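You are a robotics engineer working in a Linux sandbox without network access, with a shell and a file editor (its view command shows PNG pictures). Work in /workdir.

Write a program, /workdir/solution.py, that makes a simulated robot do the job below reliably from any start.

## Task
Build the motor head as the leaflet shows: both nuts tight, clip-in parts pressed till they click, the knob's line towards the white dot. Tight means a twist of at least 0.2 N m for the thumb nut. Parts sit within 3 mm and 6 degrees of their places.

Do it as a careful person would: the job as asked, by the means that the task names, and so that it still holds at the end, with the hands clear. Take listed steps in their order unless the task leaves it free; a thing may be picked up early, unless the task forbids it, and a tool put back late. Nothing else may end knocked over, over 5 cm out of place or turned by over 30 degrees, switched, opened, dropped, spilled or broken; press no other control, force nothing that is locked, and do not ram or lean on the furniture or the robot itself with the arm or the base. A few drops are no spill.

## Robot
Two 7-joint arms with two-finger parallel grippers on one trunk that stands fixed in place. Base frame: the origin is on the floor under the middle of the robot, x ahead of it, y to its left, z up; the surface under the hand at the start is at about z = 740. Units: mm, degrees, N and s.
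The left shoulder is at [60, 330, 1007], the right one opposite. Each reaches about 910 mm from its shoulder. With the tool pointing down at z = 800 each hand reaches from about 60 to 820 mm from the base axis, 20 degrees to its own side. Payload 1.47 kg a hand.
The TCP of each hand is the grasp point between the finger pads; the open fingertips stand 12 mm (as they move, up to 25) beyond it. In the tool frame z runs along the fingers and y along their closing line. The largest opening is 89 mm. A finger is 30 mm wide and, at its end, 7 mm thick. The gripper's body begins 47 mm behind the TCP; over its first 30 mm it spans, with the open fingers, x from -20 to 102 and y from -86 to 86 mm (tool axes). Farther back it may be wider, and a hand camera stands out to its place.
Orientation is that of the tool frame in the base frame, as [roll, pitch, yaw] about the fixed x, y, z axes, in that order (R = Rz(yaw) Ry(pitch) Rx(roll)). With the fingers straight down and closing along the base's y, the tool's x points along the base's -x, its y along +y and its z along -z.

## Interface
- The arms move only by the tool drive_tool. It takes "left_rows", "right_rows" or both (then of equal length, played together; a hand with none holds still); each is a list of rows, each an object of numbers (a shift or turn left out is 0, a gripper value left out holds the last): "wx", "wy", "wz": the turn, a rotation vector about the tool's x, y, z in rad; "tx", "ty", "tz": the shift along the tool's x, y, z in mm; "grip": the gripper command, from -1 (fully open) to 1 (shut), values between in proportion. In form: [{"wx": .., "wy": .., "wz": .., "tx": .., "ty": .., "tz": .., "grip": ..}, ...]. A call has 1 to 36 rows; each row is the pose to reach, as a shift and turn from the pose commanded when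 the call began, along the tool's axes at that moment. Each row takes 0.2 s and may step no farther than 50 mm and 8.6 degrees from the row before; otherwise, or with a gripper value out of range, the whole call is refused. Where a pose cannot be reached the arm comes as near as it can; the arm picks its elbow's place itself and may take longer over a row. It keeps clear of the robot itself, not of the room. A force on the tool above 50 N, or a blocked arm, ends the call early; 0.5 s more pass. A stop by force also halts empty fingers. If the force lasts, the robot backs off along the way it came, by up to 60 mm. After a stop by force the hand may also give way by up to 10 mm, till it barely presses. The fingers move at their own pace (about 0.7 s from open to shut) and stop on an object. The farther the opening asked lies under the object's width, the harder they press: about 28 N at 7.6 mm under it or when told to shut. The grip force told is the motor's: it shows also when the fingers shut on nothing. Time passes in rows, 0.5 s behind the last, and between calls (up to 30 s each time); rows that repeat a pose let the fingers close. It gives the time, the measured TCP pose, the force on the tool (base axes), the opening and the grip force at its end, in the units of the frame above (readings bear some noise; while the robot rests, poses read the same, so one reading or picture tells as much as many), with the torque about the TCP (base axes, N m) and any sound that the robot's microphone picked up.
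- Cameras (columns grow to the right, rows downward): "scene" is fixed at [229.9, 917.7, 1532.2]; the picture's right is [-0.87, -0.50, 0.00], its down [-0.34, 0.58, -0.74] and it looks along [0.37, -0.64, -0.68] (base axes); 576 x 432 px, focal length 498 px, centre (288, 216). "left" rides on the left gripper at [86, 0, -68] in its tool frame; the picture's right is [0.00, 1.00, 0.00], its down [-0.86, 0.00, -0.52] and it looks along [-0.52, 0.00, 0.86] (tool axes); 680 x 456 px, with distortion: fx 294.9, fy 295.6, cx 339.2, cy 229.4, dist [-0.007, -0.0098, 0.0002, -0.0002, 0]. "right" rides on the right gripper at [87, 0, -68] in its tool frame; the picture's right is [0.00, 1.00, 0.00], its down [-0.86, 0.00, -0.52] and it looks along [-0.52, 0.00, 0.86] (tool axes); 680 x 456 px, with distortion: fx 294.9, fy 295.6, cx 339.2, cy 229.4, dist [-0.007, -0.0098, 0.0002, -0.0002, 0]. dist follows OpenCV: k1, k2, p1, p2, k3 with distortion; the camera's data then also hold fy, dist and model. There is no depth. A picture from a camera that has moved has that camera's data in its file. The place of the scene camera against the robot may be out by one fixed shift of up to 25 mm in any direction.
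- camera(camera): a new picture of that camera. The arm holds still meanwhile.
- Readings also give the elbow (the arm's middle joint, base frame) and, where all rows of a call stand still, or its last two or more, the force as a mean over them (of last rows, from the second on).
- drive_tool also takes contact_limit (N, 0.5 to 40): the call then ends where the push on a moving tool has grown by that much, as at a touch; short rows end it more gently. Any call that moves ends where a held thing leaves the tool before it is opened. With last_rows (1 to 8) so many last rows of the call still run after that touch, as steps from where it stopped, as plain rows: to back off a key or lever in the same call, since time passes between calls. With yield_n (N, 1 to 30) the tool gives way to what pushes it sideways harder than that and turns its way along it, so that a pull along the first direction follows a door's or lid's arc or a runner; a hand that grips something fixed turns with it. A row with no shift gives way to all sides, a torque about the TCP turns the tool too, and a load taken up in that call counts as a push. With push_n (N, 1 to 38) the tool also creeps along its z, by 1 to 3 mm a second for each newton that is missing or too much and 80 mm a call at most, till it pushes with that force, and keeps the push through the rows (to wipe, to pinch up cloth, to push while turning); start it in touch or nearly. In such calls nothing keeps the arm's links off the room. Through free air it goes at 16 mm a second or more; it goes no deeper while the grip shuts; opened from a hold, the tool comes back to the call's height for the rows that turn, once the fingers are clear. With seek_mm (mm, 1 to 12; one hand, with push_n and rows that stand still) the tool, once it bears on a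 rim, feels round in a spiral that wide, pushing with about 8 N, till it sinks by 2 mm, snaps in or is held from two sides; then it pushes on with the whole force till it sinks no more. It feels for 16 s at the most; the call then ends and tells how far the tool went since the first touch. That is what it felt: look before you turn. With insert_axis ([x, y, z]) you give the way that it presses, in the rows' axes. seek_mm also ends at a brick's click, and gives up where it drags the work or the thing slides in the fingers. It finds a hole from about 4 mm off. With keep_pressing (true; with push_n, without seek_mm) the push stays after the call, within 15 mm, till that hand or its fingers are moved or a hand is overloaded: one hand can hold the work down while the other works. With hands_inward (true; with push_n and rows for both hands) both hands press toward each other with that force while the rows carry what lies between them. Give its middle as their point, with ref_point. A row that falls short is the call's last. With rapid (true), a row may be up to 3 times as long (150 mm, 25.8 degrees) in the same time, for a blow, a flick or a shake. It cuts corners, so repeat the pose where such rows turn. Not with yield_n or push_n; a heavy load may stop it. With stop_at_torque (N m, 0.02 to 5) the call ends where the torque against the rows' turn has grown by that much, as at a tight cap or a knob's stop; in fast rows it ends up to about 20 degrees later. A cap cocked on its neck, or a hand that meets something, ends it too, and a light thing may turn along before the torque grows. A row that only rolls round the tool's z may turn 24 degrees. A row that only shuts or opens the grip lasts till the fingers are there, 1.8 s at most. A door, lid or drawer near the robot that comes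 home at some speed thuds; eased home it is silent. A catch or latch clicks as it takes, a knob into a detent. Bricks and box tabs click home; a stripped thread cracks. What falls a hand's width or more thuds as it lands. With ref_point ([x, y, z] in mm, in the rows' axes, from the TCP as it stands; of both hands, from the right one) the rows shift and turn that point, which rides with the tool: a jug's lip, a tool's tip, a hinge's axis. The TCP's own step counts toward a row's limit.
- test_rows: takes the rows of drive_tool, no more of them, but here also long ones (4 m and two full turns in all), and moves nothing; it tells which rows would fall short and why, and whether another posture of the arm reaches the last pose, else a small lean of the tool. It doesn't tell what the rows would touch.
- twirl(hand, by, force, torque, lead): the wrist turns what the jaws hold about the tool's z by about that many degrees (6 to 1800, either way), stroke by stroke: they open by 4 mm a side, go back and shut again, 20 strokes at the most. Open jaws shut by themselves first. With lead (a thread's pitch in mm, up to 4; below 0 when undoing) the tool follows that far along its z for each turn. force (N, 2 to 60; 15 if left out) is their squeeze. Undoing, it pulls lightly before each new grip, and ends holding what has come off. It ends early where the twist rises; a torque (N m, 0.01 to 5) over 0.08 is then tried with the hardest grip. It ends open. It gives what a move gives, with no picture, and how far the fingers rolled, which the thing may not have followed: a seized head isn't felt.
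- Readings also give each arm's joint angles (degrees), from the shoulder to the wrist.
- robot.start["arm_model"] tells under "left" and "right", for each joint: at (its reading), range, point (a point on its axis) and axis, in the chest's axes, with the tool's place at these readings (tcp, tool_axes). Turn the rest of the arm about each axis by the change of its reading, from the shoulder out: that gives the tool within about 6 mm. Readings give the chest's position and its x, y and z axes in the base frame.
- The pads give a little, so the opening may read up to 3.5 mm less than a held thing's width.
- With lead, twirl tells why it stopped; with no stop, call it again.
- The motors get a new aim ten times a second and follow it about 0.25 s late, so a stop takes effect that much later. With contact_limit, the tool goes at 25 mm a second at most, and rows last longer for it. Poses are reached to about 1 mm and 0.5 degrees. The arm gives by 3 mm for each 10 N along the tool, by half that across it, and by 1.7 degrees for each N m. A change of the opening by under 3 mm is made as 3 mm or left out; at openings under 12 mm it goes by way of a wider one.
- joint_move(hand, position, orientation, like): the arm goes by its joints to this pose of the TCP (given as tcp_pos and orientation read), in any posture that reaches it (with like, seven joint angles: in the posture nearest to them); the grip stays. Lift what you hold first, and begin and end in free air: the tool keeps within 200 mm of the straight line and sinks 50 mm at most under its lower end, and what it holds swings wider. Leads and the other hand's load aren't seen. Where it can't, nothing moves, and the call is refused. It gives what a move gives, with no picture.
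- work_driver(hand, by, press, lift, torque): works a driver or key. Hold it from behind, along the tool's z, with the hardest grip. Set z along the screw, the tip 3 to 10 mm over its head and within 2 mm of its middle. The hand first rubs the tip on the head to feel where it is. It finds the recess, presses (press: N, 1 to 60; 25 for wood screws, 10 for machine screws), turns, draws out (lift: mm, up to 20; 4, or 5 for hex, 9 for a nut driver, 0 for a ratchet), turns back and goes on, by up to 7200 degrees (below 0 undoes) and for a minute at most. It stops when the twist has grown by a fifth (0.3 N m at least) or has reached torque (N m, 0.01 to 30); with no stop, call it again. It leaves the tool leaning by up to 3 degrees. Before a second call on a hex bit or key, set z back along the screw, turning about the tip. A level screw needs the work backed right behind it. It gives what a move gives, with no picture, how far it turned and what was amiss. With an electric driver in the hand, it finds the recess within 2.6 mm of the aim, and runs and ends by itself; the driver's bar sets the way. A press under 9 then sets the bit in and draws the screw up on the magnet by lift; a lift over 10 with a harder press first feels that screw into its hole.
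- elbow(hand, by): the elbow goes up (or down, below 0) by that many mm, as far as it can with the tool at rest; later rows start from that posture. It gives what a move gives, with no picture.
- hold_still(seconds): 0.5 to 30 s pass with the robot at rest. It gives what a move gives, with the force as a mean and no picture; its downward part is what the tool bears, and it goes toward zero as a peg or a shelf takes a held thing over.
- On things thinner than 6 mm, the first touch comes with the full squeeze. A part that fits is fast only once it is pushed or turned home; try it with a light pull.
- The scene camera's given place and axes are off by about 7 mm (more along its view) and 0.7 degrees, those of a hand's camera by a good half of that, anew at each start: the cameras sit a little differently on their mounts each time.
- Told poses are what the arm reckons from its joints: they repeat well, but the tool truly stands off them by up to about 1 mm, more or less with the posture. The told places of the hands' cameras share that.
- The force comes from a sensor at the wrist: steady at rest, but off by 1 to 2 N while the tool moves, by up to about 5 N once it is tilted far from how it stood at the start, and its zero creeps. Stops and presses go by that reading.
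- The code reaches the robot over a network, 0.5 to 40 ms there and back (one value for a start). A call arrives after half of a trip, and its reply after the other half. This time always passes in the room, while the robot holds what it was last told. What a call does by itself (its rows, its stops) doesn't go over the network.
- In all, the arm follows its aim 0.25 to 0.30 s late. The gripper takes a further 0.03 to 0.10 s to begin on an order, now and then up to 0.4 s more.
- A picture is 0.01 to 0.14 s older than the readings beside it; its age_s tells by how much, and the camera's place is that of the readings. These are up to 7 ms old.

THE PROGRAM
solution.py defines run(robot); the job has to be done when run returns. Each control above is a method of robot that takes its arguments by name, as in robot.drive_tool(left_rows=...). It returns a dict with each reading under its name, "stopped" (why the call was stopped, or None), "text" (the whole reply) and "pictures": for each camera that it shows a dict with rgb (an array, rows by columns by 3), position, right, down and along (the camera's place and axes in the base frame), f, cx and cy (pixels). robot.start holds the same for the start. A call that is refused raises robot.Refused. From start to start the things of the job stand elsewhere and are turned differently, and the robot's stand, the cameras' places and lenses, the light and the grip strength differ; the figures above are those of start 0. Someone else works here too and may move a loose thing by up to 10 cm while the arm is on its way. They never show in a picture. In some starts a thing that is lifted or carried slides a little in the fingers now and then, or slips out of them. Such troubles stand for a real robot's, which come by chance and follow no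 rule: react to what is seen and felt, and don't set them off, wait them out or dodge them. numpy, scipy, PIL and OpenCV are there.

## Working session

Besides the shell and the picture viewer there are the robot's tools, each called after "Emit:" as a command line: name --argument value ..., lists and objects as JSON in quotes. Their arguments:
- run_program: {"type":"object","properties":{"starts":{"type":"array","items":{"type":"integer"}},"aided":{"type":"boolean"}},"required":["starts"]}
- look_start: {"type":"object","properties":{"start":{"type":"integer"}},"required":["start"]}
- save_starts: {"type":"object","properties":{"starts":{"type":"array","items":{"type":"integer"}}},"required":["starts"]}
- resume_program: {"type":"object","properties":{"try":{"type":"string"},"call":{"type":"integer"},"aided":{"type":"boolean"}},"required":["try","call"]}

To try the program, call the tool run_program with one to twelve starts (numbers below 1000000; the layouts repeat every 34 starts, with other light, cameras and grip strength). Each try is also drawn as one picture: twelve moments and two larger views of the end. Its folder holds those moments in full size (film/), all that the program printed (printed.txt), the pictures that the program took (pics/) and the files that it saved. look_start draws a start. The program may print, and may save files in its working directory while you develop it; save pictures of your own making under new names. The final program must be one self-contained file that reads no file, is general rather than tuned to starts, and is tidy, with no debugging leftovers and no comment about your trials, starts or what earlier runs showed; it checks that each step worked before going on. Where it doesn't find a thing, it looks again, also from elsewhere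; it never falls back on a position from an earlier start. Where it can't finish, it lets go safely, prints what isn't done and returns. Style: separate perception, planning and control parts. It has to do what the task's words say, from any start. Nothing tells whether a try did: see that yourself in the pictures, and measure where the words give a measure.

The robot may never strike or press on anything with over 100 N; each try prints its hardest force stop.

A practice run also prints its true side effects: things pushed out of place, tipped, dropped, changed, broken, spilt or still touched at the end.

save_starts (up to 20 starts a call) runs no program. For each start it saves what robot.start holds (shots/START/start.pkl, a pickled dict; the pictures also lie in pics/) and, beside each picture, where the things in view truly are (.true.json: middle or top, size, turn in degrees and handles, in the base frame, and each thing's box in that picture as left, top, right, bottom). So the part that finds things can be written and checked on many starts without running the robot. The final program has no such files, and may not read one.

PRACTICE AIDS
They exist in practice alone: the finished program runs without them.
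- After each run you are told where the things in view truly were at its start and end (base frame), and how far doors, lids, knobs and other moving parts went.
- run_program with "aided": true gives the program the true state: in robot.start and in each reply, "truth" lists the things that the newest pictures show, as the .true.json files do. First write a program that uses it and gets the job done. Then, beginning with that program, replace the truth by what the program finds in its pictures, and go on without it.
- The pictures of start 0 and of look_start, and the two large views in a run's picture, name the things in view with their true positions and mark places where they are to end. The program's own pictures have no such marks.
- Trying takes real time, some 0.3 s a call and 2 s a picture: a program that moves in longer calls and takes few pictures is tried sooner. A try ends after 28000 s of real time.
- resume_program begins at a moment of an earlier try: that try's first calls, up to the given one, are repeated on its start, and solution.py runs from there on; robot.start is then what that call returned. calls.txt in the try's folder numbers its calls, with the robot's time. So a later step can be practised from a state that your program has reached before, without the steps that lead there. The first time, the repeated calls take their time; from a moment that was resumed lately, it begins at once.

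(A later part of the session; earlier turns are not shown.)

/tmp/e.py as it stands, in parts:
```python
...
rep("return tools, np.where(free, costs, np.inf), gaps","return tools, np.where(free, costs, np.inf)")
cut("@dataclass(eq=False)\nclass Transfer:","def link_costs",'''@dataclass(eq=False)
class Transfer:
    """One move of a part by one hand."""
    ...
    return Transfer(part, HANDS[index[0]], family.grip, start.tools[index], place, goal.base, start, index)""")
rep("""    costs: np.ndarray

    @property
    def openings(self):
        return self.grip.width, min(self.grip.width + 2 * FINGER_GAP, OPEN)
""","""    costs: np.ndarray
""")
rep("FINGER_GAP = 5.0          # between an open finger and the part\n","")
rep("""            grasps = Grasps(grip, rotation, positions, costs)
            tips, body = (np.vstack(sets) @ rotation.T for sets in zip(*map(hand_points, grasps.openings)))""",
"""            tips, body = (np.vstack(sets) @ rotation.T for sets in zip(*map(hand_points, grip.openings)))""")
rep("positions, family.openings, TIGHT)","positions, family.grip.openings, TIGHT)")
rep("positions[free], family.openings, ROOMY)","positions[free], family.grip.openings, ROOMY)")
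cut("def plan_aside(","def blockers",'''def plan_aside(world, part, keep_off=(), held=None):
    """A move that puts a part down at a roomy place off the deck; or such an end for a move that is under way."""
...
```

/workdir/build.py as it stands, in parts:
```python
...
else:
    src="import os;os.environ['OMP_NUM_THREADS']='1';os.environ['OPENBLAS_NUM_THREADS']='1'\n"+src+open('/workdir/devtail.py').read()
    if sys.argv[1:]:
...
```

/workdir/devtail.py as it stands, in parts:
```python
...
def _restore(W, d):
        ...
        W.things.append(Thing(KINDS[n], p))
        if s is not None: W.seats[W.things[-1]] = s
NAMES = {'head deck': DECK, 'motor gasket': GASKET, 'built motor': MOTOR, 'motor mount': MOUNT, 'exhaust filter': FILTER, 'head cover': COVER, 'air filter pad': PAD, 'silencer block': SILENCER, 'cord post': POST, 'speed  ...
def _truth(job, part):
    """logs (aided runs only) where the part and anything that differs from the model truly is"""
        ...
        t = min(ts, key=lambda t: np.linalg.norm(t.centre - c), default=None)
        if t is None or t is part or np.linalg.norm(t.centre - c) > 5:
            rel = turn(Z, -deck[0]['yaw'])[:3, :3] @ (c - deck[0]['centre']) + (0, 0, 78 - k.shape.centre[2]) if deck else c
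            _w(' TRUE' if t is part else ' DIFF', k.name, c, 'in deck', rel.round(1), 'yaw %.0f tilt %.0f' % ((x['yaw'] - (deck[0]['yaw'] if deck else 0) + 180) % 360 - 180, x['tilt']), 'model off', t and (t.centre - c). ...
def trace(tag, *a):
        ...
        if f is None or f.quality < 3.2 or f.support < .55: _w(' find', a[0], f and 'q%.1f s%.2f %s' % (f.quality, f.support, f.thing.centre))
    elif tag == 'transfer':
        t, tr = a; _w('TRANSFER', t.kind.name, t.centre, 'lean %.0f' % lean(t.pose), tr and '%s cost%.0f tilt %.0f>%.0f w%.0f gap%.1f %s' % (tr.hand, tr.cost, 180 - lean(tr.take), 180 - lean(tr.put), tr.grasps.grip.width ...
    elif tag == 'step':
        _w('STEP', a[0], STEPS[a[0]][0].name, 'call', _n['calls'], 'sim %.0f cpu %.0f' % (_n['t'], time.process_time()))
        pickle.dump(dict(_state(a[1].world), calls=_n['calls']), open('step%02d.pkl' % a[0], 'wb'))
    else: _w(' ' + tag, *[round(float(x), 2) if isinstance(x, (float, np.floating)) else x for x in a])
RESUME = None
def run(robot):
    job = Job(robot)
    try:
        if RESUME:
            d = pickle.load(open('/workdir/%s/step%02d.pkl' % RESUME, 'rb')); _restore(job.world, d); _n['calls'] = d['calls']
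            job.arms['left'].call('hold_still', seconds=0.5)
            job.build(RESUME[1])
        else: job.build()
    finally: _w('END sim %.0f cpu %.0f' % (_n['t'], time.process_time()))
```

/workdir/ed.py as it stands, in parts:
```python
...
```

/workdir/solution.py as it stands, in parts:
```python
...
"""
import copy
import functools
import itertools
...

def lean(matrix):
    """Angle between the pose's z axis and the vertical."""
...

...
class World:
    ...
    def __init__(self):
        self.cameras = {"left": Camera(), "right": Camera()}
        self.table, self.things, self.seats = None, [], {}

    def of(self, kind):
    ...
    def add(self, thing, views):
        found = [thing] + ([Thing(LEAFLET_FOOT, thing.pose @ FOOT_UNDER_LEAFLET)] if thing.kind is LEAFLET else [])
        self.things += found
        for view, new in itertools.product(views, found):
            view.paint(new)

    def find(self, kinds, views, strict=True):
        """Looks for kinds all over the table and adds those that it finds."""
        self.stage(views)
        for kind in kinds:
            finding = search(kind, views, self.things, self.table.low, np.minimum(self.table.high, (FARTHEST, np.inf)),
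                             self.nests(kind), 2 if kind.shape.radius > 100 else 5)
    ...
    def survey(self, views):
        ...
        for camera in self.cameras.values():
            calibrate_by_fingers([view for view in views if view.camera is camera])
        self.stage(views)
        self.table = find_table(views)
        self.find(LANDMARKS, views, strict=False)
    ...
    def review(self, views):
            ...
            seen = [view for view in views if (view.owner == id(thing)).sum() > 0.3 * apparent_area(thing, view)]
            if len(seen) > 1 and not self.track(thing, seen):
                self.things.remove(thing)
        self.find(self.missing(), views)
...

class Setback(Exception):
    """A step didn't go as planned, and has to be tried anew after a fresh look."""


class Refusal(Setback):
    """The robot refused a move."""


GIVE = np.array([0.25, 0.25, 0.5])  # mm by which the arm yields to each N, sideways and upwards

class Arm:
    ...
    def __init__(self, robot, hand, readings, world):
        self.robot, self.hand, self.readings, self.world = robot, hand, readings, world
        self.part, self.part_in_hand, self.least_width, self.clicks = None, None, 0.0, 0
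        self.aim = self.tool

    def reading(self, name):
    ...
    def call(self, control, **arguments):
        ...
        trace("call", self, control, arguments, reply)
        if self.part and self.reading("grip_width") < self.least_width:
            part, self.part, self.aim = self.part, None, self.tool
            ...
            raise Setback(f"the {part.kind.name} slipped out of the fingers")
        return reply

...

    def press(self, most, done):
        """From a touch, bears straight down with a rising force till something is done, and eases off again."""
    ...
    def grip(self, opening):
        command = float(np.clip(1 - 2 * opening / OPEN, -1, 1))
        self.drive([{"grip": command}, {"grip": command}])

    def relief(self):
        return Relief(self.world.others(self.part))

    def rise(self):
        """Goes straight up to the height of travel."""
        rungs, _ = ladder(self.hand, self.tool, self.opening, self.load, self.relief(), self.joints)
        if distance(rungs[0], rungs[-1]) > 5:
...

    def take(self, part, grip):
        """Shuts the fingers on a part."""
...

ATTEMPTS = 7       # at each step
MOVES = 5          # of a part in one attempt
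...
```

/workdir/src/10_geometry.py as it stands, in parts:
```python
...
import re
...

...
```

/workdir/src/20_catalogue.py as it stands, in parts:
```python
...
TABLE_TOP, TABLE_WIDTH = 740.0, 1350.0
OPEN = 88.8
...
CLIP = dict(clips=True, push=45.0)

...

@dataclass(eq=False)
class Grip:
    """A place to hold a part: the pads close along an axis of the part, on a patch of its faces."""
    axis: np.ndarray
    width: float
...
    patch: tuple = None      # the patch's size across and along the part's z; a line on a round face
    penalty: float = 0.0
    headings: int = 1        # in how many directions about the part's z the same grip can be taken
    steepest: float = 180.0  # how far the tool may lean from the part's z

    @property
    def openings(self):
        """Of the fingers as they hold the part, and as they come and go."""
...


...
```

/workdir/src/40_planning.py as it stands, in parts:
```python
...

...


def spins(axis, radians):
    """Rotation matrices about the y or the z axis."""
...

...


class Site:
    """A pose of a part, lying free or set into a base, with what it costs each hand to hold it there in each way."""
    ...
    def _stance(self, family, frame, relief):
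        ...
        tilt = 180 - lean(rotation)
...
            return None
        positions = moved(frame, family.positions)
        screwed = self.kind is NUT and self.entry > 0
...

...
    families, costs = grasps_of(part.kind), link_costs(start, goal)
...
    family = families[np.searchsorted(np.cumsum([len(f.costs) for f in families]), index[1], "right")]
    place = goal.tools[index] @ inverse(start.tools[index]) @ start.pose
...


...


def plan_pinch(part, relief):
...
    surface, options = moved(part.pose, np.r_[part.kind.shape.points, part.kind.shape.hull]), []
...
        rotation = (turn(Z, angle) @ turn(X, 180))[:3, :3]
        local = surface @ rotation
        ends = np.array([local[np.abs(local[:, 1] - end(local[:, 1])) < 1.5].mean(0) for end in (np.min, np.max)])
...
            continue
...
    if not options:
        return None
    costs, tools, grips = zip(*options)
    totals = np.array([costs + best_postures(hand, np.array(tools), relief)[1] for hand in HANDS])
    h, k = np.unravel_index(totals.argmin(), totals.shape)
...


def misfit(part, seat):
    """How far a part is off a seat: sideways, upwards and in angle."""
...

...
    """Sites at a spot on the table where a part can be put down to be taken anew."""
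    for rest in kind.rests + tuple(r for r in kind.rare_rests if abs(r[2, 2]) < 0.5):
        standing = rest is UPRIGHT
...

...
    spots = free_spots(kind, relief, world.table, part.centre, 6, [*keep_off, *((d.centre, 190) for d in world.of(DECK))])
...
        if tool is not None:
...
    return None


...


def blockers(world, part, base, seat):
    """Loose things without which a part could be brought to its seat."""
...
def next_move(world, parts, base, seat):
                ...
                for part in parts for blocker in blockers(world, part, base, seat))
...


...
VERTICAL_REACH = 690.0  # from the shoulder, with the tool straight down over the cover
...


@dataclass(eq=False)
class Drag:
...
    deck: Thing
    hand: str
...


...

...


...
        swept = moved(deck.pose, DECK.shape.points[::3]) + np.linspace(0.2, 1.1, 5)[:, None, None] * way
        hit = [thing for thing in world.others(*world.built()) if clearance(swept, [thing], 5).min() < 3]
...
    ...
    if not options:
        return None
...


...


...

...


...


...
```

```bash
cd /workdir && grep -c "plan_pinch\|carried_level" src/40_planning.py; grep -c "hole=52" src/20_catalogue.py
./py - <<'E'
s=open('/tmp/e.py').read()
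s=s[:s.index('cut("@dataclass(eq=False)\\nclass Transfer:"')]
open('/tmp/e1.py','w').write(s)
E
./py /tmp/e1.py && cat > /tmp/e2.py <<'E'
from ed import edit
rep,cut=edit('20')
rep("""    steepest: float = 180.0  # how far the tool may lean from the part's z
""","""    steepest: float = 180.0  # how far the tool may lean from the part's z

    @property
    def openings(self):
        \"\"\"Of the fingers as they hold the part, and as they come and go.\"\"\"
        return self.width, min(self.width + 2 * FINGER_GAP, OPEN)
""")
rep("OPEN = 88.8\n","OPEN = 88.8\nFINGER_GAP = 5.0  # between an open finger and a part\n")
rep("""    centre: tuple
    patch: tuple             # the""","""    centre: tuple = None
    patch: tuple = None      # the""")
rep,cut=edit('40')
cut("@dataclass(eq=False)\nclass Transfer:","def link_costs",'''@dataclass(eq=False)
class Transfer:
    """One move of a part by one hand."""
    part: Thing
    hand: str
    grip: Grip
    take: np.ndarray          # the tool's pose at the part
    place: np.ndarray = None  # the part's pose at its goal
    base: Thing = None        # what it is set into there


''')
cut("def link(part","def misfit",'''def link(part, start, goal):
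    """The move from one site to another with the best grasp."""
    families, costs = grasps_of(part.kind), link_costs(start, goal)
    index = np.unravel_index(costs.argmin(), costs.shape)
    family = families[np.searchsorted(np.cumsum([len(f.costs) for f in families]), index[1], "right")]
    place = goal.tools[index] @ inverse(start.tools[index]) @ start.pose
    return Transfer(part, HANDS[index[0]], family.grip, start.tools[index], place, goal.base)


def plan_grasp(world, part, base=None):
    """The best grasp on a part where it is, or a rough one if there is no room for a proper one; else None."""
    relief = relief_without(world, part)
    site = Site(part.kind, part.pose, relief, base)
    return link(part, site, site) if np.isfinite(site.costs).any() else plan_pinch(part, relief)


def plan_pinch(part, relief):
    """A grasp from straight above on whatever sticks out farthest, which may be askew to the part; or None."""
    surface, options = moved(part.pose, np.r_[part.kind.shape.points, part.kind.shape.hull]), []
    for angle in range(0, 360, 3):
        rotation = (turn(Z, angle) @ turn(X, 180))[:3, :3]
        local = surface @ rotation
        ends = np.array([local[np.abs(local[:, 1] - end(local[:, 1])) < 1.5].mean(0) for end in (np.min, np.max)])
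        grip, middle = Grip(Y, round(np.ptp(local[:, 1]))), ends.mean(0)
        skew = np.linalg.norm(ends[1, ::2] - ends[0, ::2]) / grip.width
        if grip.width > 70 or skew > 0.35:
            continue
        asides, depths = ground_grid((-12, 3), (12, 6), 1.5, 0).reshape(-1, 3).T[:2]
        insets = PAD_HALF_WIDTH - np.ptp(ends[:, 0]) / 2 - np.abs(asides)
        positions = np.c_[middle[0] + asides, middle[1] + 0 * asides,
                          ends[:, 2].max() + depths - fingertip(grip.width)] @ rotation.T
        tight, *roomy = (hand_lift(relief, rotation, positions, grip.openings, m) > -1.2 for m in (TIGHT, 3, 4))
        costs = np.where(tight | (insets < 2.5), np.inf, 15 * skew - np.minimum(insets, 7) - depths + 2 * sum(roomy))
        options.append((costs.min(), pose(rotation, positions[costs.argmin()]), grip))
    if not options:
        return None
    costs, tools, grips = zip(*options)
    totals = np.array([costs + best_postures(hand, np.array(tools), relief)[1] for hand in HANDS])
    h, k = np.unravel_index(totals.argmin(), totals.shape)
    return Transfer(part, HANDS[h], grips[k], tools[k]) if np.isfinite(totals[h, k]) else None


''')
rep("""    costs: np.ndarray

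    @property
    def openings(self):
        return self.grip.width, min(self.grip.width + 2 * FINGER_GAP, OPEN)
""","""    costs: np.ndarray
""")
rep("FINGER_GAP = 5.0          # between an open finger and the part\n","")
rep("""            grasps = Grasps(grip, rotation, positions, costs)
            tips, body = (np.vstack(sets) @ rotation.T for sets in zip(*map(hand_points, grasps.openings)))""",
"""            tips, body = (np.vstack(sets) @ rotation.T for sets in zip(*map(hand_points, grip.openings)))""")
rep("positions, family.openings, TIGHT)","positions, family.grip.openings, TIGHT)")
rep("positions[free], family.openings, ROOMY)","positions[free], family.grip.openings, ROOMY)")
rep("""        if tilt > 91 or abs(rotation[2, 1]) > 0.3 or rotation[2, 0] < -0.6:
            return None
""","""        if not handy(rotation):
            return None
""")
rep("class Site:",'''def handy(tool):
    """Whether a tool points no higher than level, with its fingers side by side and its camera not underneath."""
    return tool[2, 2] < 0.02 and abs(tool[2, 1]) < 0.3 and tool[2, 0] > -0.6


class Site:''')
rep("""def stops(kind, spot, relief, rests=None):""","def stops(kind, spot, relief):")
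rep("for rest in rests or kind.rests + tuple","for rest in kind.rests + tuple")
cut("def plan_aside(","def blockers",'''def plan_set_down(world, transfer, grasp, keep_off=()):
    """A roomy place off the deck for a part in a grasp: in a usual way if that can be, else as it was taken; or None."""
    part, kind, relief = transfer.part, transfer.part.kind, relief_without(world, transfer.part)
    spots = free_spots(kind, relief, world.table, part.centre, 6, [*keep_off, *((d.centre, 190) for d in world.of(DECK))])
    usual = [kind.resting(rest) @ symmetry for rest in kind.rests for symmetry in kind.symmetries(24)]
    as_taken = [kind.resting(pose((transfer.take @ inverse(grasp))[:3, :3]))]
    for ways, spot in itertools.product((usual, as_taken), spots):
        tools = [shift(*spot[:2]) @ turn(Z, angle) @ way @ grasp
                 for way in ways if handy(way @ grasp) for angle in range(0, 360, 30)]
        tool = easiest(transfer.hand, tools, transfer.grip.openings, relief) if tools else None
        if tool is not None:
            return tool @ inverse(grasp)
    return None


def plan_aside(world, part, keep_off=()):
    """A move that puts a part down at a roomy place; None if there is none."""
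    transfer = plan_grasp(world, part)
    place = transfer and plan_set_down(world, transfer, inverse(part.pose) @ transfer.take, keep_off)
    return None if place is None else replace(transfer, place=place, base=None)


''')
rep("""    return next(filter(None, itertools.chain(direct, clearing)), None)
""","""    freeing = (plan_aside(world, part, [(part.centre, 40)]) for part in parts)
    return next(filter(None, itertools.chain(direct, clearing, freeing)), None)
""")
rep("WELL_RADIUS = 66.5\n",'''LONGEST_DRAG = 42.0     # of the deck, in all
WELL_RADIUS, HOOK_GAP = 66.5, 8.0


@dataclass(eq=False)
class Drag:
    """A pull at the wall of the deck's well with the shut fingertips."""
    deck: Thing
    hand: str
    hook: np.ndarray  # the tool's pose in the well, a gap short of the wall
    way: np.ndarray
''')
cut("def plan_drag(","# ---- Pressing, looking",'''def hooking_pose(hand, deck, way, relief):
    """The pose in which the shut fingers stand in the deck's well, near its wall on one side; None if there is none."""
    middle, tools = moved(deck.pose, (0, 0, WELL_FLOOR + 11 + fingertip(0))), []
    for angle in np.arange(0, 360, 15):
        extent = np.abs(turn(Z, angle)[:2, 0]) @ (15, 8) + 1
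        point = middle + unit(way) * (WELL_RADIUS - extent - HOOK_GAP)
        tool = shift(*point) @ turn(Z, heading(way) + angle) @ turn(X, 180)
        if hand_lift(relief, tool[:3, :3], point + unit(way) * (HOOK_GAP - 5), (0,), 0) < 0:
            tools.append(tool)
    return easiest(hand, tools, (0,), relief) if tools else None


def plan_drag(world, deck, wanted, dragged):
    """The next move towards shifting the deck about some way: the drag, or a move of what is in its way; or None."""
    hand, relief, options = nearest_hand(deck.centre), relief_without(world), []
    for angle in (0, 15, -15, 30, -30, 45, -45):
        length = min(np.linalg.norm(wanted) / np.cos(np.radians(angle)), LONGEST_DRAG)
        way = turn(Z, angle)[:3, :3] @ unit(wanted) * length
        swept = moved(deck.pose, DECK.shape.points[::3]) + np.linspace(0.2, 1.1, 5)[:, None, None] * way
        hit = [thing for thing in world.others(*world.built()) if clearance(swept, [thing], 5).min() < 3]
        if all(thing in world.loose() for thing in hit) and np.linalg.norm(dragged + way) < LONGEST_DRAG + 1:
            hook = hooking_pose(hand, deck, way, relief)
            options += [(len(hit) + abs(angle) / 25, Drag(deck, hand, hook, way), hit)] if hook is not None else []
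    if not options:
        return None
    _, drag, hit = min(options, key=lambda option: option[0])
    return plan_aside(world, hit[0]) if hit else drag


def next_chore(world, deck, dragged):
    """The next move towards having no part boxed in and all seats within reach; None if there is none to be made."""
    for part in boxed_in(world, deck):
        move = plan_aside(world, part) or plan_drag(world, deck, 18 * unit((deck.centre - part.centre) * (1, 1, 0)), dragged)
        if move:
            return move
    seats = np.array([part.pose[:3, 3] for part in finished_build(deck) if part.kind is not POST])
    farthest = max((SHOULDER[nearest_hand(deck.centre)] - seats) * (1, 1, 0), key=np.linalg.norm)
    excess = np.linalg.norm(farthest) - VERTICAL_REACH
    return plan_drag(world, deck, excess * unit(farthest), dragged) if excess > 5 else None


''')
cut("def easiest(","def next_offset",'''def easiest(hand, tools, openings, relief, like=None):
    """Of some poses of the tool the most upright one with room around it and little strain; None if none will do."""
    joints, strains = best_postures(hand, np.array(tools), relief, like=like)
    costs = strains + [(180 - lean(tool)) / 2 for tool in tools] + (0 if like is None else np.abs(joints - like).sum(1) / 60)
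    best, least = None, np.inf
    for k in np.argsort(costs):
        if costs[k] >= least:
            break
        tight, roomy = (hand_lift(relief, tools[k][:3, :3], tools[k][:3, 3], openings, m) for m in (TIGHT, ROOMY))
        if tight < 0.5 and costs[k] + 3 * (roomy > 0) < least:
            best, least = tools[k], costs[k] + 3 * (roomy > 0)
    return best


def pressing_pose(hand, point, opening, relief, like):
    """The pose in which the fingertips bear on a point from above; None if there is none."""
    tools = []
    for tilt, angle in itertools.product((0, 15, -15, 30), range(0, 360, 15)):
        edge = shift(15.5 * np.sign(tilt), 0, -fingertip(opening))
        tools.append(shift(*point) @ turn(Z, angle) @ turn(X, 180) @ turn(Y, tilt) @ edge)
    return easiest(hand, tools, (opening,), relief, like)


''')
rep('''def spins(axis''','''def nearest_hand(point):
    return min(HANDS, key=lambda hand: np.linalg.norm(point - SHOULDER[hand]))


def spins(axis''')
rep,cut=edit('10')
rep("from dataclasses import dataclass, field","from dataclasses import dataclass, field, replace")
E
./py /tmp/e2.py && cat > t_plan.py <<'E'
from dev import *
def show(tr):
    put=tr.place@inverse(tr.part.pose)@tr.take
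    return '%s(%d>%d w%d%s%s)'%(tr.hand[0],180-lean(tr.take)+.5,180-lean(put)+.5,tr.grip.width,' RACK' if tr.base and tr.base.kind is RACK else '',' PINCH' if tr.grip.patch is None else '')
def simulate(st,only=None):
    W=load(st,False);out=[];deck=W.of(DECK)[0];t0=time.time();dragged=np.zeros(3)
    for k in range(8):
        m=next_chore(W,deck,dragged)
        if m is None: break
        if isinstance(m,Drag): out.append('DRAG %s'%m.way[:2].round());dragged+=m.way;W.place(deck,shift(*m.way)@deck.pose)
        else: out.append('ASIDE %s %s'%(m.part.kind.name,show(m)));m.part.pose=m.place
    for kind,base,seat in STEPS:
        b=W.of(base)[0];parts=[t for t in W.loose() if t.kind is kind];s='';t=time.time();part=parts[0];n=0
        for k in range(7 if not only or kind.name in only else 0):
            tr=next_move(W,parts,b,seat);n+=1
            if tr is None: s+=' FAIL';n=9;break
            s+=' '+(tr.part.kind.name if tr.part.kind is not kind else '')+show(tr)
            tr.part.pose=tr.place
            if tr.base is b: part=tr.part;break
        else: s+=' LOOP' if s else ''
        if n>2 or 'RACK' in s or 'PINCH' in s or (only and s): out.append('%s%s %.0fs'%(kind.name.split()[-1],s,time.time()-t))
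        part.pose=b.pose@seat;W.seats[part]=seat
        if kind.push and not only:
            rel=relief_without(W,part);q=posture_for('left',parking_pose('left'),rel)
            if all(pressing_pose(h,moved(part.pose,(*kind.push_point,kind.shape.high[2])),kind.push_opening,rel,q) is None for h in ('left',)): out.append('NOPRESS '+kind.name)
    print(st,'%.0fs'%(time.time()-t0),'; '.join(out),flush=True)
only=[a for a in sys.argv[1:] if not a.isdigit()]
for st in sys.argv[1:]:
    if st.isdigit(): simulate(int(st),only)
E
(./py t_plan.py 34 37 44 35 "cord post" motor cover > /tmp/p1.txt 2>&1 &  ./py t_plan.py 51 54 57 55 66 "cord post" motor cover > /tmp/p2.txt 2>&1; wait); cat /tmp/p1.txt /tmp/p2.txt
```

```text
0
0
34 11s ASIDE cord post r(0>0 w48 PINCH); post l(35>45 w25) 1s; post l(37>45 w25) 1s; motor l(15>15 w60) 0s; cover l(0>0 w52) 1s
37 7s ASIDE cord post r(0>0 w48 PINCH); post l(20>60 w25) 1s; post l(50>30 w25) 1s; motor l(30>30 w60) 0s; cover l(15>15 w52) 1s
44 44s post l(18>10 w45) l(35>45 w25) 21s; post l(10>10 w45) l(20>60 w25) 20s; motor l(15>15 w60) 0s; cover l(15>15 w52) 1s
35 6s post l(20>60 w25) 1s; post l(20>60 w25) 1s; motor r(30>30 w60) 0s; cover l(15>15 w52) 1s
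51 10s post l(50>30 w25) 1s; post r(35>45 w25) 1s; motor l(15>15 w60) 0s; cover l(15>15 w52) 1s
54 15s post l(35>45 w25) 2s; post FAIL 8s; motor l(15>15 w60) 0s; cover l(0>0 w52) 1s
57 9s ASIDE cord post l(0>0 w48 PINCH); post l(35>45 w25) 1s; post r(35>45 w25) 1s; motor l(15>15 w60) 0s; cover l(15>15 w52) 1s
55 16s DRAG [-37.  10.]; post l(15>75 w25) 6s; post l(24>60 w25) 1s; motor r(30>30 w60) 0s; cover l(0>0 w52) 1s
66 7s DRAG [-33.  12.]; post l(20>60 w25) 1s; post l(35>45 w25) 1s; motor r(0>0 w60) l(15>15 w60) 0s; cover l(0>0 w52) 1s
```

```bash
cd /workdir && ./py - <<'E'
from dev import *
for st in (51,54):
    W=load(st,False);deck=W.of(DECK)[0];rel=relief_without(W)
    print(deck.centre,heading(deck.pose[:3,0]),[(p.kind.name,p.centre) for p in boxed_in(W,deck)])
    p=next(boxed_in(W,deck));wanted=18*unit((deck.centre-p.centre)*(1,1,0))
    for angle in (0,15,-15,30,-30,45,-45):
        way=turn(Z,angle)[:3,:3]@wanted/np.cos(np.radians(angle))
        swept=moved(deck.pose,DECK.shape.points[::3])+np.linspace(0.2,1.1,5)[:,None,None]*way
        print(angle,way,[t.kind.name for t in W.others(deck) if clearance(swept,[t],5).min()<3],hooking_pose('left',deck,way,rel) is not None)
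E
```

```text
[656.41 230.83 818.  ] -90.06525506023841 [('pilot lens', array([514.47, 209.41, 747.  ]))]
0 [17.8   2.69  0.  ] [] False
15 [17.08  7.46  0.  ] [] False
-15 [18.52 -2.08  0.  ] [] False
30 [16.25 12.96  0.  ] [] False
-30 [19.35 -7.59  0.  ] [] False
45 [15.11 20.48  0.  ] [] False
-45 [ 20.48 -15.11   0.  ] [] False
[606.59 229.95 818.  ] -90.03136784617288 [('cord post', array([462.06, 206.78, 749.44]))]
0 [17.77  2.85  0.  ] [] False
15 [17.01  7.61  0.  ] [] False
-15 [18.54 -1.91  0.  ] [] False
30 [16.13 13.11  0.  ] [] False
-30 [19.42 -7.41  0.  ] [] False
45 [14.92 20.62  0.  ] ['cover'] False
-45 [ 20.62 -14.92   0.  ] [] False
```

```bash
cd /workdir && cat > /tmp/e.py <<'E'
from ed import edit
rep,cut=edit('40')
cut("    middle, tools = moved(deck.pose, (0, 0, WELL_FLOOR + 11","def plan_drag",'''    frame, tools = shift(*moved(deck.pose, (0, 0, WELL_FLOOR + 9))) @ turn(Z, heading(way)), []
    for tilt, angle in itertools.product((0, -12, -24), range(0, 360, 15)):
        attitude = turn(Y, tilt) @ turn(Z, angle) @ turn(X, 180)
        tips = moved(attitude, hand_points(0)[0])
        sunk = tips[tips[:, 2] < tips[:, 2].min() + 9]
        at_wall = (np.sqrt(WELL_RADIUS ** 2 - sunk[:, 1] ** 2) - sunk[:, 0]).min()
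        start, near = (frame @ shift(at_wall - gap, 0, -tips[:, 2].min()) @ attitude for gap in (HOOK_GAP, 4))
        if hand_lift(relief, near[:3, :3], near[:3, 3], (0,), 0) < 0:
            tools.append(start)
    return easiest(hand, tools, (0,), relief) if tools else None


''')
E
./py /tmp/e.py; (./py t_plan.py 51 35 62 "pilot lens" > /tmp/p1.txt 2>&1 &  ./py t_plan.py 54 55 "cord post" > /tmp/p2.txt 2>&1; wait); cat /tmp/p1.txt /tmp/p2.txt
```

```text
51 22s DRAG [18.  3.]; ASIDE pilot lens l(0>0 w25 PINCH); DRAG [-18.   2.]; lens l(0>90 w14) 5s
35 25s DRAG [-38.  17.]; lens r(0>90 w14 RACK) l(30>30 w14) 19s
62 35s DRAG [-38.   4.]; lens l(0>0 w22) r(0>90 w14) 22s
54 29s DRAG [18.  3.]; post l(10>10 w45) l(35>45 w25) 20s; post r(35>45 w25) 1s
55 16s DRAG [-37.  10.]; post l(15>75 w25) 6s; post l(24>60 w25) 1s
```

```bash
cd /workdir
cat > /tmp/e.py <<'E'
from ed import edit
rep,cut=edit('30')
rep("""        self.table, self.things, self.seats = None, [], {}
""","""        self.table, self.things, self.seats, self.lost = None, [], {}, []
""")
rep("""        self.things += found
        for view, new in itertools.product(views, found):
            view.paint(new)
""","""        self.things += found
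        self.lost = self.lost if thing.kind in self.missing() else [t for t in self.lost if t.kind is not thing.kind]
        for view, new in itertools.product(views, found):
            view.paint(new)

    def lose(self, thing):
        self.things.remove(thing)
        self.lost.append(thing)
""")
rep("""            if len(seen) > 1 and not self.track(thing, seen):
                self.things.remove(thing)""","""            if len(seen) > 1 and not self.track(thing, seen):
                self.lose(thing)""")
rep("""            calibrate_by_fingers([view for view in views if view.camera is camera])
        self.stage(views)""","""            calibrate_by_fingers([view for view in views if view.camera is camera])
        self.things = []
        self.stage(views)""")

rep,cut=edit('50')
cut("class Setback(Exception):","class Refusal",'''class Setback(Exception):
    """A step didn't go as planned, and has to be tried anew after a fresh look about a place (else under the hand)."""

    def __init__(self, reason, place=None):
        super().__init__(reason)
        self.place = place


''')
rep("""        self.part, self.part_in_hand, self.least_width, self.clicks = None, None, 0.0, 0
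        self.aim = self.tool
""","""        self.part, self.part_in_hand, self.held_width, self.asked_width = None, None, 0.0, OPEN
        self.aim, self.clicks = self.tool, 0
""")
rep("""    @property
    def opening(self):
        return int(np.clip(self.reading("grip_width").round(), 0, 89))
""","""    @property
    def width(self):
        return float(self.reading("grip_width"))

    @property
    def opening(self):
        return int(np.clip(round(self.width), 0, 89))
""")
cut("""        if self.part and self.reading("grip_width") < self.least_width:""","""        return reply""",'''        emptied = self.width < min(self.asked_width + 1, self.held_width - 2)
        if self.part and (emptied or "left the tool" in reply["text"]):
            part, self.part, self.aim = self.part, None, self.tool
            self.world.lose(part)
            raise Setback(f"the {part.kind.name} slipped out of the fingers")
''')
rep("""    def press(self, most, done):""",'''    def descend(self, way, goal):
        """Goes down a way to a pose in free air, heeding any touch."""
        if self.follow([rung for rung in way if rung[2, 3] > goal[2, 3] + 20] + [goal], 5, contact_limit=6):
            raise Setback(f"the {self.hand} hand met something on its way down")
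        self.arrive(goal)

    def press(self, most, done):''')
rep("""        command = float(np.clip(1 - 2 * opening / OPEN, -1, 1))
        self.drive([{"grip": command}, {"grip": command}])

    def relief(self):
        return Relief(self.world.others(self.part))
""","""        if opening != self.asked_width:
            self.asked_width = opening
            self.drive([{"grip": float(np.clip(1 - 2 * opening / OPEN, -1, 1))}] * 2)

    def relief(self):
        return relief_without(self.world, self.part)
""")
rep("""    def rise(self):
        \"\"\"Goes straight up to the height of travel.\"\"\"
""","""    def rise(self, slowly=0):
        \"\"\"Goes straight up to the height of travel, slowly for the first so many mm.\"\"\"
        if slowly:
            self.move(shift(z=slowly) @ self.aim, step=6)
""")
cut("    def take(self, part, grip):",None,'''    def take(self, part, grip, tool):
        """Shuts the fingers on a part, from about a pose that is right for it; they centre the part between them."""
        self.grip(max(grip.width - part.kind.squeeze, 0))
        if not grip.width - 7 < self.width < grip.width + 2.5:
            self.let_go(grip)
            raise Setback(f"the fingers didn't close on the {part.kind.name}")
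        off = (inverse(self.tool) @ tool)[:3, 3] * (1, 0, 1)
        self.part, self.part_in_hand, self.held_width = part, shift(*off) @ inverse(tool) @ part.pose, self.width

    def let_go(self, grip):
        self.part = None
        self.grip(grip.openings[1])

    def tighten(self, torque):
        """Screws down the nut that is between the fingers."""
        self.part, self.asked_width = None, OPEN / 2
        for _ in range(5):
            reply = self.call("twirl", hand=self.hand, by=1440, force=20, torque=torque, lead=1.0)
            self.aim = self.tool
            if "torque asked" in reply["text"]:
                return
        raise Setback("the nut didn't come tight")
''')
rep("self.held_width, self.asked_width = None, None, 0.0, OPEN","self.held_width, self.asked_width = None, None, 0.0, self.width")

rep,cut=edit('60')
cut("ATTEMPTS = 7",None,'''ATTEMPTS = 9       # at each step
MOVES = 8          # of parts in one attempt
FEELS = 22         # for a part's place
SEATED = 1.8       # how far above its seat a part may be felt
NUT_TORQUE = 0.35  # N m
NEARBY = 110       # how far about a place a look at it shows things well


class Job:
    """Works through the leaflet."""

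    def __init__(self, robot):
        self.world, readings = World(), dict(robot.start)
        self.arms = {hand: Arm(robot, hand, readings, self.world) for hand in HANDS}
        self.arm, self.transfer = self.arms["left"], None
        self.doubts, self.bad_spots, self.dragged, self.stirred = collections.Counter(), [], np.zeros(3), True

    def use(self, hand):
        """Gives an arm the table to itself, and parks the other; with no hand, both."""
        for other in self.arms.values():
            if other.hand != hand and distance(other.tool, parking_pose(other.hand)) > 20:
                other.rise()
                other.travel(parking_pose(other.hand))
        self.arm = self.arms.get(hand, self.arm)
        return self.arm

    def doubt(self, reason, place=None, times=2):
        """Raises a setback on a sign that may be false, but only the first few times in a step."""
        self.doubts[reason] += 1
        if self.doubts[reason] <= times:
            raise Setback(reason, place)

    # ---- Looking ----

    def look_round(self):
        views = []
        for hand, stations in SURVEY.items():
            arm = self.use(hand)
            arm.grip(OPEN)
            arm.rise()
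            for eye, target, bearing in stations:
                arm.travel(looking_pose(eye, (*target, TABLE_TOP), bearing))
                views.append(arm.look())
        return views

    def survey(self):
        self.world.survey(self.look_round())

    def inspect(self, place, wanted=()):
        """Looks at a place from three sides, and brings what is known of it up to date."""
        world, point = self.world, np.array([*place[:2], TABLE_TOP])
        arm, views = self.use(nearest_hand(point)), []
        arm.grip(OPEN)
        for side in 50 * sum(self.doubts.values()) + np.arange(0, 360, 120):
            tool = viewpoint(arm.hand, point, side, arm.relief(), arm.joints)
            if tool is not None:
                arm.travel(tool)
                views.append(arm.look())
        world.review(views)
        for kind in {*wanted, *(thing.kind for thing in world.lost if apart(thing.centre, point) < NEARBY)}:
            if views and kind.grips and kind in world.missing():
                world.refind(kind, views, point)

    def seek(self, kind):
        """The loose parts of a kind, or the deck. If none is known, it is looked for all over and on top of things."""
        def known():
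            return [thing for thing in self.world.of(kind) if thing not in self.world.seats]
        if not known():
            self.world.review(self.look_round())
        for thing in [thing for large in (DECK, COVER, MOTOR, RACK) for thing in self.world.of(large)]:
            if not known():
                self.inspect(thing.centre, [kind])
        if not known():
            raise Setback(f"the {kind.name} wasn't found")
        return known()

    def watch(self, thing, view):
        """Brings a thing's pose up to date by a picture; gives how far it was off."""
        known = thing.centre
        if not self.world.track(thing, [view]):
            raise Setback(f"the {thing.kind.name} isn't where it was", known)
        return apart(thing.centre, known)

    def check_hold(self, view):
        """Makes sure by a picture that the part lies in the fingers as it did."""
        arm, part = self.arm, self.arm.part
        found = self.world.seen_in_hand(part, view)
        change = outline_change(view, part, found.thing)
        trace("hold", self, found, change)
        if found.support > 0.55 and part.kind in (COVER, MOTOR, GASKET) and change < 3:
            part.pose, arm.part_in_hand = found.thing.pose, inverse(arm.tool) @ found.thing.pose
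        elif found.support > 0.5 and change > 1.3 or abs(arm.width - arm.held_width) > 3:
            self.doubt(f"the {part.kind.name} has slid in the fingers", times=3)

    # ---- Handling ----

    def reach(self, transfer):
        """Brings the open fingers round a part; gives the tool's pose there, or None if the part lies otherwise."""
        arm, part = self.use(transfer.hand), transfer.part
        grasp = inverse(part.pose) @ transfer.take

        def as_planned():
            return distance(part.pose @ grasp, transfer.take) < 6 and angle_between(part.pose @ grasp, transfer.take) < 8
        arm.grip(OPEN)
        way, view = arm.hover(transfer.take), arm.look()
        for thing in self.world.gone(view):
            self.doubt(f"the {thing.kind.name} has been moved", thing.centre)
        self.watch(part, view)
        if not as_planned():
            return None
        tool = part.pose @ grasp
        height = max(40, hand_lift(relief_without(self.world), tool[:3, :3], tool[:3, 3], (OPEN,), ROOMY) + 10)
        arm.descend(way, shift(z=height) @ tool)
        if self.watch(part, arm.look()) > 3.5:
            self.doubt(f"the {part.kind.name} isn't lying as it seemed to", part.centre, 1)
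        if not as_planned():
            arm.rise()
            return None
        tool = part.pose @ grasp
        arm.grip(transfer.grip.openings[1])
        arm.settle(shift(z=height) @ tool)
        if arm.feel(shift(z=4) @ tool, 5, step=5) or arm.feel(tool, 5) and distance(arm.tool, tool) > 2:
            raise Setback(f"the hand met something on its way to the {part.kind.name}", part.centre)
        return tool

    def put_down(self, place):
        """Sets the held part down on the table."""
        arm, part = self.arm, self.arm.part
        tool = place @ inverse(arm.part_in_hand)
        self.bad_spots.append((moved(place, part.kind.shape.centre), 50))
        arm.descend(arm.hover(tool), shift(z=14) @ tool)
        arm.feel(shift(z=5) @ tool, 3, step=3) or arm.feel(shift(z=-12) @ tool, 3)
        trace("set down", arm.tool[2, 3] - tool[2, 3])
        arm.let_go(self.transfer.grip)
        part.pose = place
        self.bad_spots.pop()
        arm.rise(25)

    def line_up(self, base, seat):
        """Brings the held part over its seat by what the camera shows; gives the tool's pose for the part's seat."""
        arm, kind = self.arm, self.arm.part.kind

        def seated():
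            return base.pose @ seat @ inverse(arm.part_in_hand)

        def check():
            view = arm.look()
            if kind is not COVER and self.watch(base, view) > 8:
                self.doubt(f"the {base.kind.name} has been moved", base.centre)
            self.check_hold(view)
        way = arm.hover(seated())
        check()
        arm.descend(way, shift(z=kind.entry + 25) @ seated())
        check()
        return seated()

    def insert(self, base, seat):
        """Feels for the way into the held part's seat, and lowers it as far as the hand has room."""
        arm, kind = self.arm, self.arm.part.kind
        tool = self.line_up(base, seat)
        gap = max(hand_lift(arm.relief(), tool[:3, :3], tool[:3, 3], self.transfer.grip.openings, TIGHT) + 1.2, 0)
        if gap > kind.entry - 3:
            raise Setback(f"the {kind.name} lies badly in the fingers")
        bottom, misses = gap or -3, []
        arm.settle(shift(z=kind.entry + 20) @ tool)
        if arm.feel(shift(z=kind.entry + 6) @ tool, 4, step=3):
            raise Setback(f"the {kind.name} met something above its place")
        for _ in range(FEELS):
            aim = shift(*next_offset(misses)) @ tool
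            if misses:
                arm.move(shift(z=3) @ arm.aim, shift(z=misses[-1][1] + 3) @ aim, step=3)
            arm.feel(shift(z=bottom) @ aim, 4)
            offset = arm.tool[:3, 3] - tool[:3, 3]
            trace("peck", kind.name, aim, tool, offset, gap)
            if offset[2] < max(kind.entry - 3.5, gap + 0.5):
                break
            misses.append(((offset + aim[:3, 3] - tool[:3, 3]) * (0.5, 0.5, 0), offset[2]))
        else:
            raise Setback(f"the {kind.name} didn't go into its place")
        if offset[2] > gap + 1:
            arm.feel(shift(z=bottom - 3) @ aim, 12)
        trace("lowered", kind.name, arm.tool[2, 3] - tool[2, 3])

    def carry_out(self, transfer):
        """Moves a part as planned; tells whether it did, or has only seen that the plan has to be made anew."""
        part, base = transfer.part, transfer.base
        seat = base and inverse(base.pose) @ transfer.place
        trace("transfer", transfer)
        if base and part.kind is COVER:
            self.preview(transfer)
        tool = self.reach(transfer)
        if tool is None:
            return False
        arm, self.transfer = self.arm, transfer
        arm.take(part, transfer.grip, tool)
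        arm.rise(20)
        if base is None:
            self.put_down(transfer.place)
            return True
        self.insert(base, seat)
        if part.kind is NUT:
            arm.tighten(NUT_TORQUE)
        arm.let_go(transfer.grip)
        part.pose = base.pose @ seat
        arm.rise(25)
        return True

    def preview(self, transfer):
        """Looks at a base with the empty hand, as the hand will stand there with a part that hides it."""
        arm, tool = self.use(transfer.hand), transfer.place @ inverse(transfer.part.pose) @ transfer.take
        arm.grip(OPEN)
        arm.hover(tool)
        if self.watch(transfer.base, arm.look()) > 8:
            self.doubt(f"the {transfer.base.kind.name} has been moved", transfer.base.centre)

    def drag(self, drag):
        """Pulls the deck over the table."""
        arm, deck = self.use(drag.hand), drag.deck
        hook = inverse(deck.pose) @ drag.hook
        trace("drag", drag.way)
        arm.grip(OPEN)
        way = arm.hover(drag.hook)
        if self.watch(deck, arm.look()) > 8:
            raise Setback("the deck has been moved", deck.centre)
        arm.grip(0)
        arm.descend(way, deck.pose @ hook)
        start, along = arm.tool, unit(drag.way)
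        arm.feel(shift(*drag.way + HOOK_GAP * along) @ arm.aim, 12, step=3)
        gone = along * max(dot(arm.tool[:3, 3] - start[:3, 3], along) - HOOK_GAP, 0)
        self.dragged = self.dragged + gone
        self.world.place(deck, shift(*gone) @ deck.pose)
        arm.move(shift(*-HOOK_GAP * along) @ arm.aim, step=3)
        arm.rise(20)
        self.inspect(deck.centre)

    def press_home(self, part, seat):
        """Feels with the fingertips how high a part stands, and presses it till it is down and a clip has clicked."""
        arm, kind = self.arm, part.kind
        point = moved(seat, (*kind.push_point, kind.shape.high[2]))
        relief, tool = relief_without(self.world, part), None
        for hand in sorted(HANDS, key=lambda hand: hand != arm.hand):
            tool = pressing_pose(hand, point, kind.push_opening, relief, self.arms[hand].joints)
            if tool is not None:
                arm = self.use(hand)
                break
        else:
            raise Setback(f"the {kind.name} can't be reached to press it", point)
        arm.grip(kind.push_opening)
        near = shift(z=kind.entry + 4) @ tool
        arm.descend(arm.hover(tool), near)
        arm.settle(near)

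        def height():
            return arm.tool[2, 3] - tool[2, 3]

        def clicked():
            return any(other.clicks for other in self.arms.values())
        for last in (False, False, True):
            touched = arm.feel(shift(z=-6) @ tool, 3)
            felt = height()
            trace("felt", kind.name, felt, clicked())
            seated = touched and -3 < felt < SEATED + 1.2 * clicked() and (clicked() or not kind.clips)
            if seated or last or not touched or felt > kind.entry - 1.5:
                break
            arm.press(kind.push, clicked if kind.clips else lambda: height() < 0.5)
        arm.rise(20)
        if not seated:
            part.pose = shift(z=max(felt, 0)) @ seat if touched else part.pose
            if touched and felt < SEATED:
                self.doubt(f"the {kind.name} hasn't clicked", point, 1)
            else:
                raise Setback(f"the {kind.name} isn't seated", point)

    def check_seat(self, part, base, seat):
        """Makes sure by a picture that a part which isn't pressed lies in its place."""
        arm = self.arm
        arm.grip(OPEN)
        view = arm.look()
        if part.kind is not COVER:
            self.watch(base, view)
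        self.watch(part, view)
        aside, _, angle = misfit(part, base.pose @ seat)
        trace("lies", part.kind.name, aside, angle)
        if aside > 2.4 or angle > 4.5:
            self.doubt(f"the {part.kind.name} lies off its place", part.centre, 3)

    # ---- The steps ----

    def make_room(self):
        """Brings the deck within reach, and takes parts away from where they would be boxed in."""
        deck = self.seek(DECK)[0]
        for _ in range(MOVES):
            move = next_chore(self.world, deck, self.dragged)
            if move is None:
                break
            self.drag(move) if isinstance(move, Drag) else self.carry_out(move)

    def bring(self, kind, base, seat):
        """Brings a part of a kind into a seat, unless one is there already that needs only pressing; gives the part."""
        part = lodged(self.world, kind, base.pose @ seat)
        self.doubts["lodged"] += part is not None
        if part and (self.doubts["lodged"] % 3 or any(arm.clicks for arm in self.arms.values())):
            grasp = plan_grasp(self.world, part, base) if kind is NUT else None
            if grasp and self.reach(grasp) is not None:
                self.arm.tighten(NUT_TORQUE)
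                self.arm.rise(25)
            return part
        for _ in range(MOVES):
            parts = [part] if part else self.seek(kind)
            transfer = next_move(self.world, parts, base, seat)
            if transfer is None:
                raise Setback(f"no way was found to move the {kind.name}", parts[0].centre)
            if self.carry_out(transfer) and transfer.base is base:
                return transfer.part
        raise Setback(f"the {kind.name} didn't come to lie as planned")

    def fit(self, kind, base_kind, seat):
        """One attempt at a step of the leaflet."""
        base = (self.world.of(base_kind) or self.seek(base_kind))[0]
        part = self.bring(kind, base, seat)
        if kind.push:
            self.press_home(part, base.pose @ seat)
        if kind in (GASKET, COVER, KNOB):
            self.check_seat(part, base, seat)
        self.world.seats[part] = seat
        trace("after", part, self, base.pose @ seat)

    def empty_hand(self):
        """Takes the hand up, and puts what it holds down on the table."""
        arm = self.arm
        arm.aim = arm.tool
        arm.rise(15)
        if arm.part:
            place = plan_set_down(self.world, self.transfer, inverse(arm.part_in_hand), self.bad_spots)
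            if place is None:
                raise Setback(f"there is no place to put the {arm.part.kind.name} down")
            self.put_down(place)

    def recover(self, place):
        """Empties the hand, and finds out anew where things are: about a place, and where any have been lost."""
        self.empty_hand()
        visited = []
        while self.world.table and place is not None and len(visited) < 4:
            self.inspect(place)
            visited.append(place)
            place = next((thing.centre for thing in self.world.lost
                          if all(apart(thing.centre, other) > NEARBY for other in visited)), None)

    def persist(self, action, *arguments):
        """Tries an action till it works, with a fresh look after each setback; tells whether it did work."""
        self.doubts.clear()
        for arm in self.arms.values():
            arm.clicks = 0
        place = None
        for _ in range(ATTEMPTS):
            try:
                if place is not None:
                    self.recover(place)
                    place = None
                action(*arguments)
                return True
            except Setback as setback:
                print(f"Setback: {setback}.")
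                trace("SETBACK", setback, self)
                self.doubts["any"] += 1
                self.stirred = True
                if place is None:
                    place = self.arm.tool[:3, 3] if setback.place is None else setback.place
        return False

    def withdraw(self):
        if self.arm.part:
            self.empty_hand()
        self.use(None)

    def build(self):
        """Works through the steps; gives those that aren't done."""
        steps = list(STEPS[len(self.world.seats):])
        while steps and (self.world.table or self.persist(self.survey)):
            trace("step", len(STEPS) - len(steps), self)
            if self.stirred:
                self.persist(self.make_room)
                self.stirred = False
            if not self.persist(self.fit, *steps[0]):
                break
            steps.pop(0)
        self.persist(self.withdraw)
        return steps


def run(robot):
    left = Job(robot).build()
    print("Not done: " + ", ".join(kind.name for kind, _, _ in left) + "." if left else "The motor head is built.")
''')
rep,cut=edit('10')
rep("import copy\n","import collections\nimport copy\n")
rep("def lean(matrix):",'''def apart(a, b):
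    """How far two points are apart, seen from above."""
    return float(np.linalg.norm(a[:2] - b[:2]))


def lean(matrix):''')

s=open('devtail.py').read()
a=s.index("    elif tag == 'transfer':");b=s.index("    elif tag == 'step':")
s=s[:a]+'''    elif tag == 'transfer':
        tr = a[0]; t = tr.part; put = tr.place @ inverse(t.pose) @ tr.take
        _w('TRANSFER', t.kind.name, t.centre, 'lean %.0f %s tilt %.0f>%.0f w%.0f%s to %s' % (lean(t.pose), tr.hand, 180 - lean(tr.take), 180 - lean(put), tr.grip.width, ' PINCH' if tr.grip.patch is None else '', tr.base.kind.name if tr.base else 'table %s' % tr.place[:3, 3]))
    elif tag == 'gone':
        if a[2] > .15 * a[1] + 3: _w(' gone?', a[0].kind.name, a[1], a[2])
    elif tag == 'refind':
        f = a[1]; _w(' refind', a[0], f and 'q%.1f s%.2f %s lean %.0f %s' % (f.quality, f.support, f.thing.centre, lean(f.thing.pose), _img(a[2][0], [f.thing], 'refind')))
    elif tag == 'hold':
        job, f, change = a; _w(' hold', f.thing.kind.name, 'change %.2f s%.2f q%.1f dw%.1f' % (change, f.support, f.quality, job.arm.width - job.arm.held_width)); _truth(job, job.arm.part, True)
'''+s[b:]
s=s.replace("def _truth(job, part):","def _truth(job, part, held=False):")
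s=s.replace("""        if t is None or t is part or""","""        if held:
            if t is part: _w(' HELD', k.name, 'true-model in tool', (job.arm.tool[:3, :3].T @ (c - t.centre)).round(1), 'tilt %.0f/%.0f yaw %.1f/%.1f' % (x['tilt'], lean(t.pose), x['yaw'], heading(t.pose[:3, 0])))
        elif t is None or t is part or""")
s=s.replace("in deck', rel.round(1), 'yaw %.0f tilt %.0f'","in deck', rel.round(1), 'yaw %.1f tilt %.1f'")
s=s[:s.index("RESUME = None")]+'''RESUME = None
def run(robot):
    job = Job(robot)
    try:
        if RESUME:
            d = pickle.load(open('/workdir/%s/step%02d.pkl' % RESUME, 'rb')); _restore(job.world, d); _n['calls'] = d['calls']
            job.arms['left'].call('hold_still', seconds=0.5); job.stirred = RESUME[1] == 0
        left = job.build(); print('left', len(left)); _w('LEFT', len(left)); _truth(job, None)
    except Exception: _w(traceback.format_exc()); raise
    finally: _w('END sim %.0f cpu %.0f' % (_n['t'], time.process_time()))
'''
s=s.replace("""        if s is not None: W.seats[W.things[-1]] = s
NAMES""","""        if s is not None: W.seats[W.things[-1]] = s
    order = [k for k, _, _ in STEPS]; W.seats = dict(sorted(W.seats.items(), key=lambda kv: order.index(kv[0].kind)))
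NAMES""")
open('devtail.py','w').write(s)
E
./py /tmp/e.py && ./py build.py && ./py -m pyflakes solution.py 2>&1 | head; ./py -c "import solution"; rm -f log.txt; cat build.py; grep -rh -o "[^|]*left the tool[^|]*" runs/*/*.txt | sort | uniq -c | head -3
```

```text
python3.13: No module named pyflakes
import glob,sys,re,ast
src=''.join(open(f).read() for f in sorted(glob.glob('/workdir/src/*.py')))
if sys.argv[1:]==['final']:
    src=re.sub(r'(?m)^ *trace\(.*\)\n','',src);assert 'trace' not in src
else:
    src="import os;os.environ['OMP_NUM_THREADS']='1';os.environ['OPENBLAS_NUM_THREADS']='1'\n"+src+open('/workdir/devtail.py').read()
    if sys.argv[1:]:
        run=glob.glob('runs/'+sys.argv[1]+'*')[0];n=int(sys.argv[2]);src=src.replace('RESUME = None','RESUME = %r'%((run,n),))
        import pickle;print(run,'call',pickle.load(open(f'{run}/step{n:02d}.pkl','rb'))['calls'])
ast.parse(src);open('/workdir/solution.py','w').write(src)
      1   #135 235s l drive 5r tx=-5.65 ty=-1.13 tz=-17.46 wy=-0.01  p[413.5 473.6 794.1] F[-0.1 -0.2  0. ] w0.0 STOP stopped in row 4 (left hand): the held thing left the tool; the commanded pose is now the measured one
      1   #178 292s l drive 5r tx=-5.61 ty=-1.78 tz=-17.27 wy=-0.01 wz=0.00  p[415.2 471.8 791.1] F[0.2 0.  0. ] w0.0 STOP stopped in row 3 (left hand): the held thing left the tool; the commanded pose is now the measured one
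      1 SETBACK the left arm was stopped: stopped in row 3 (left hand): the held thing left the tool; the commanded pose is now the measured one call 178
```

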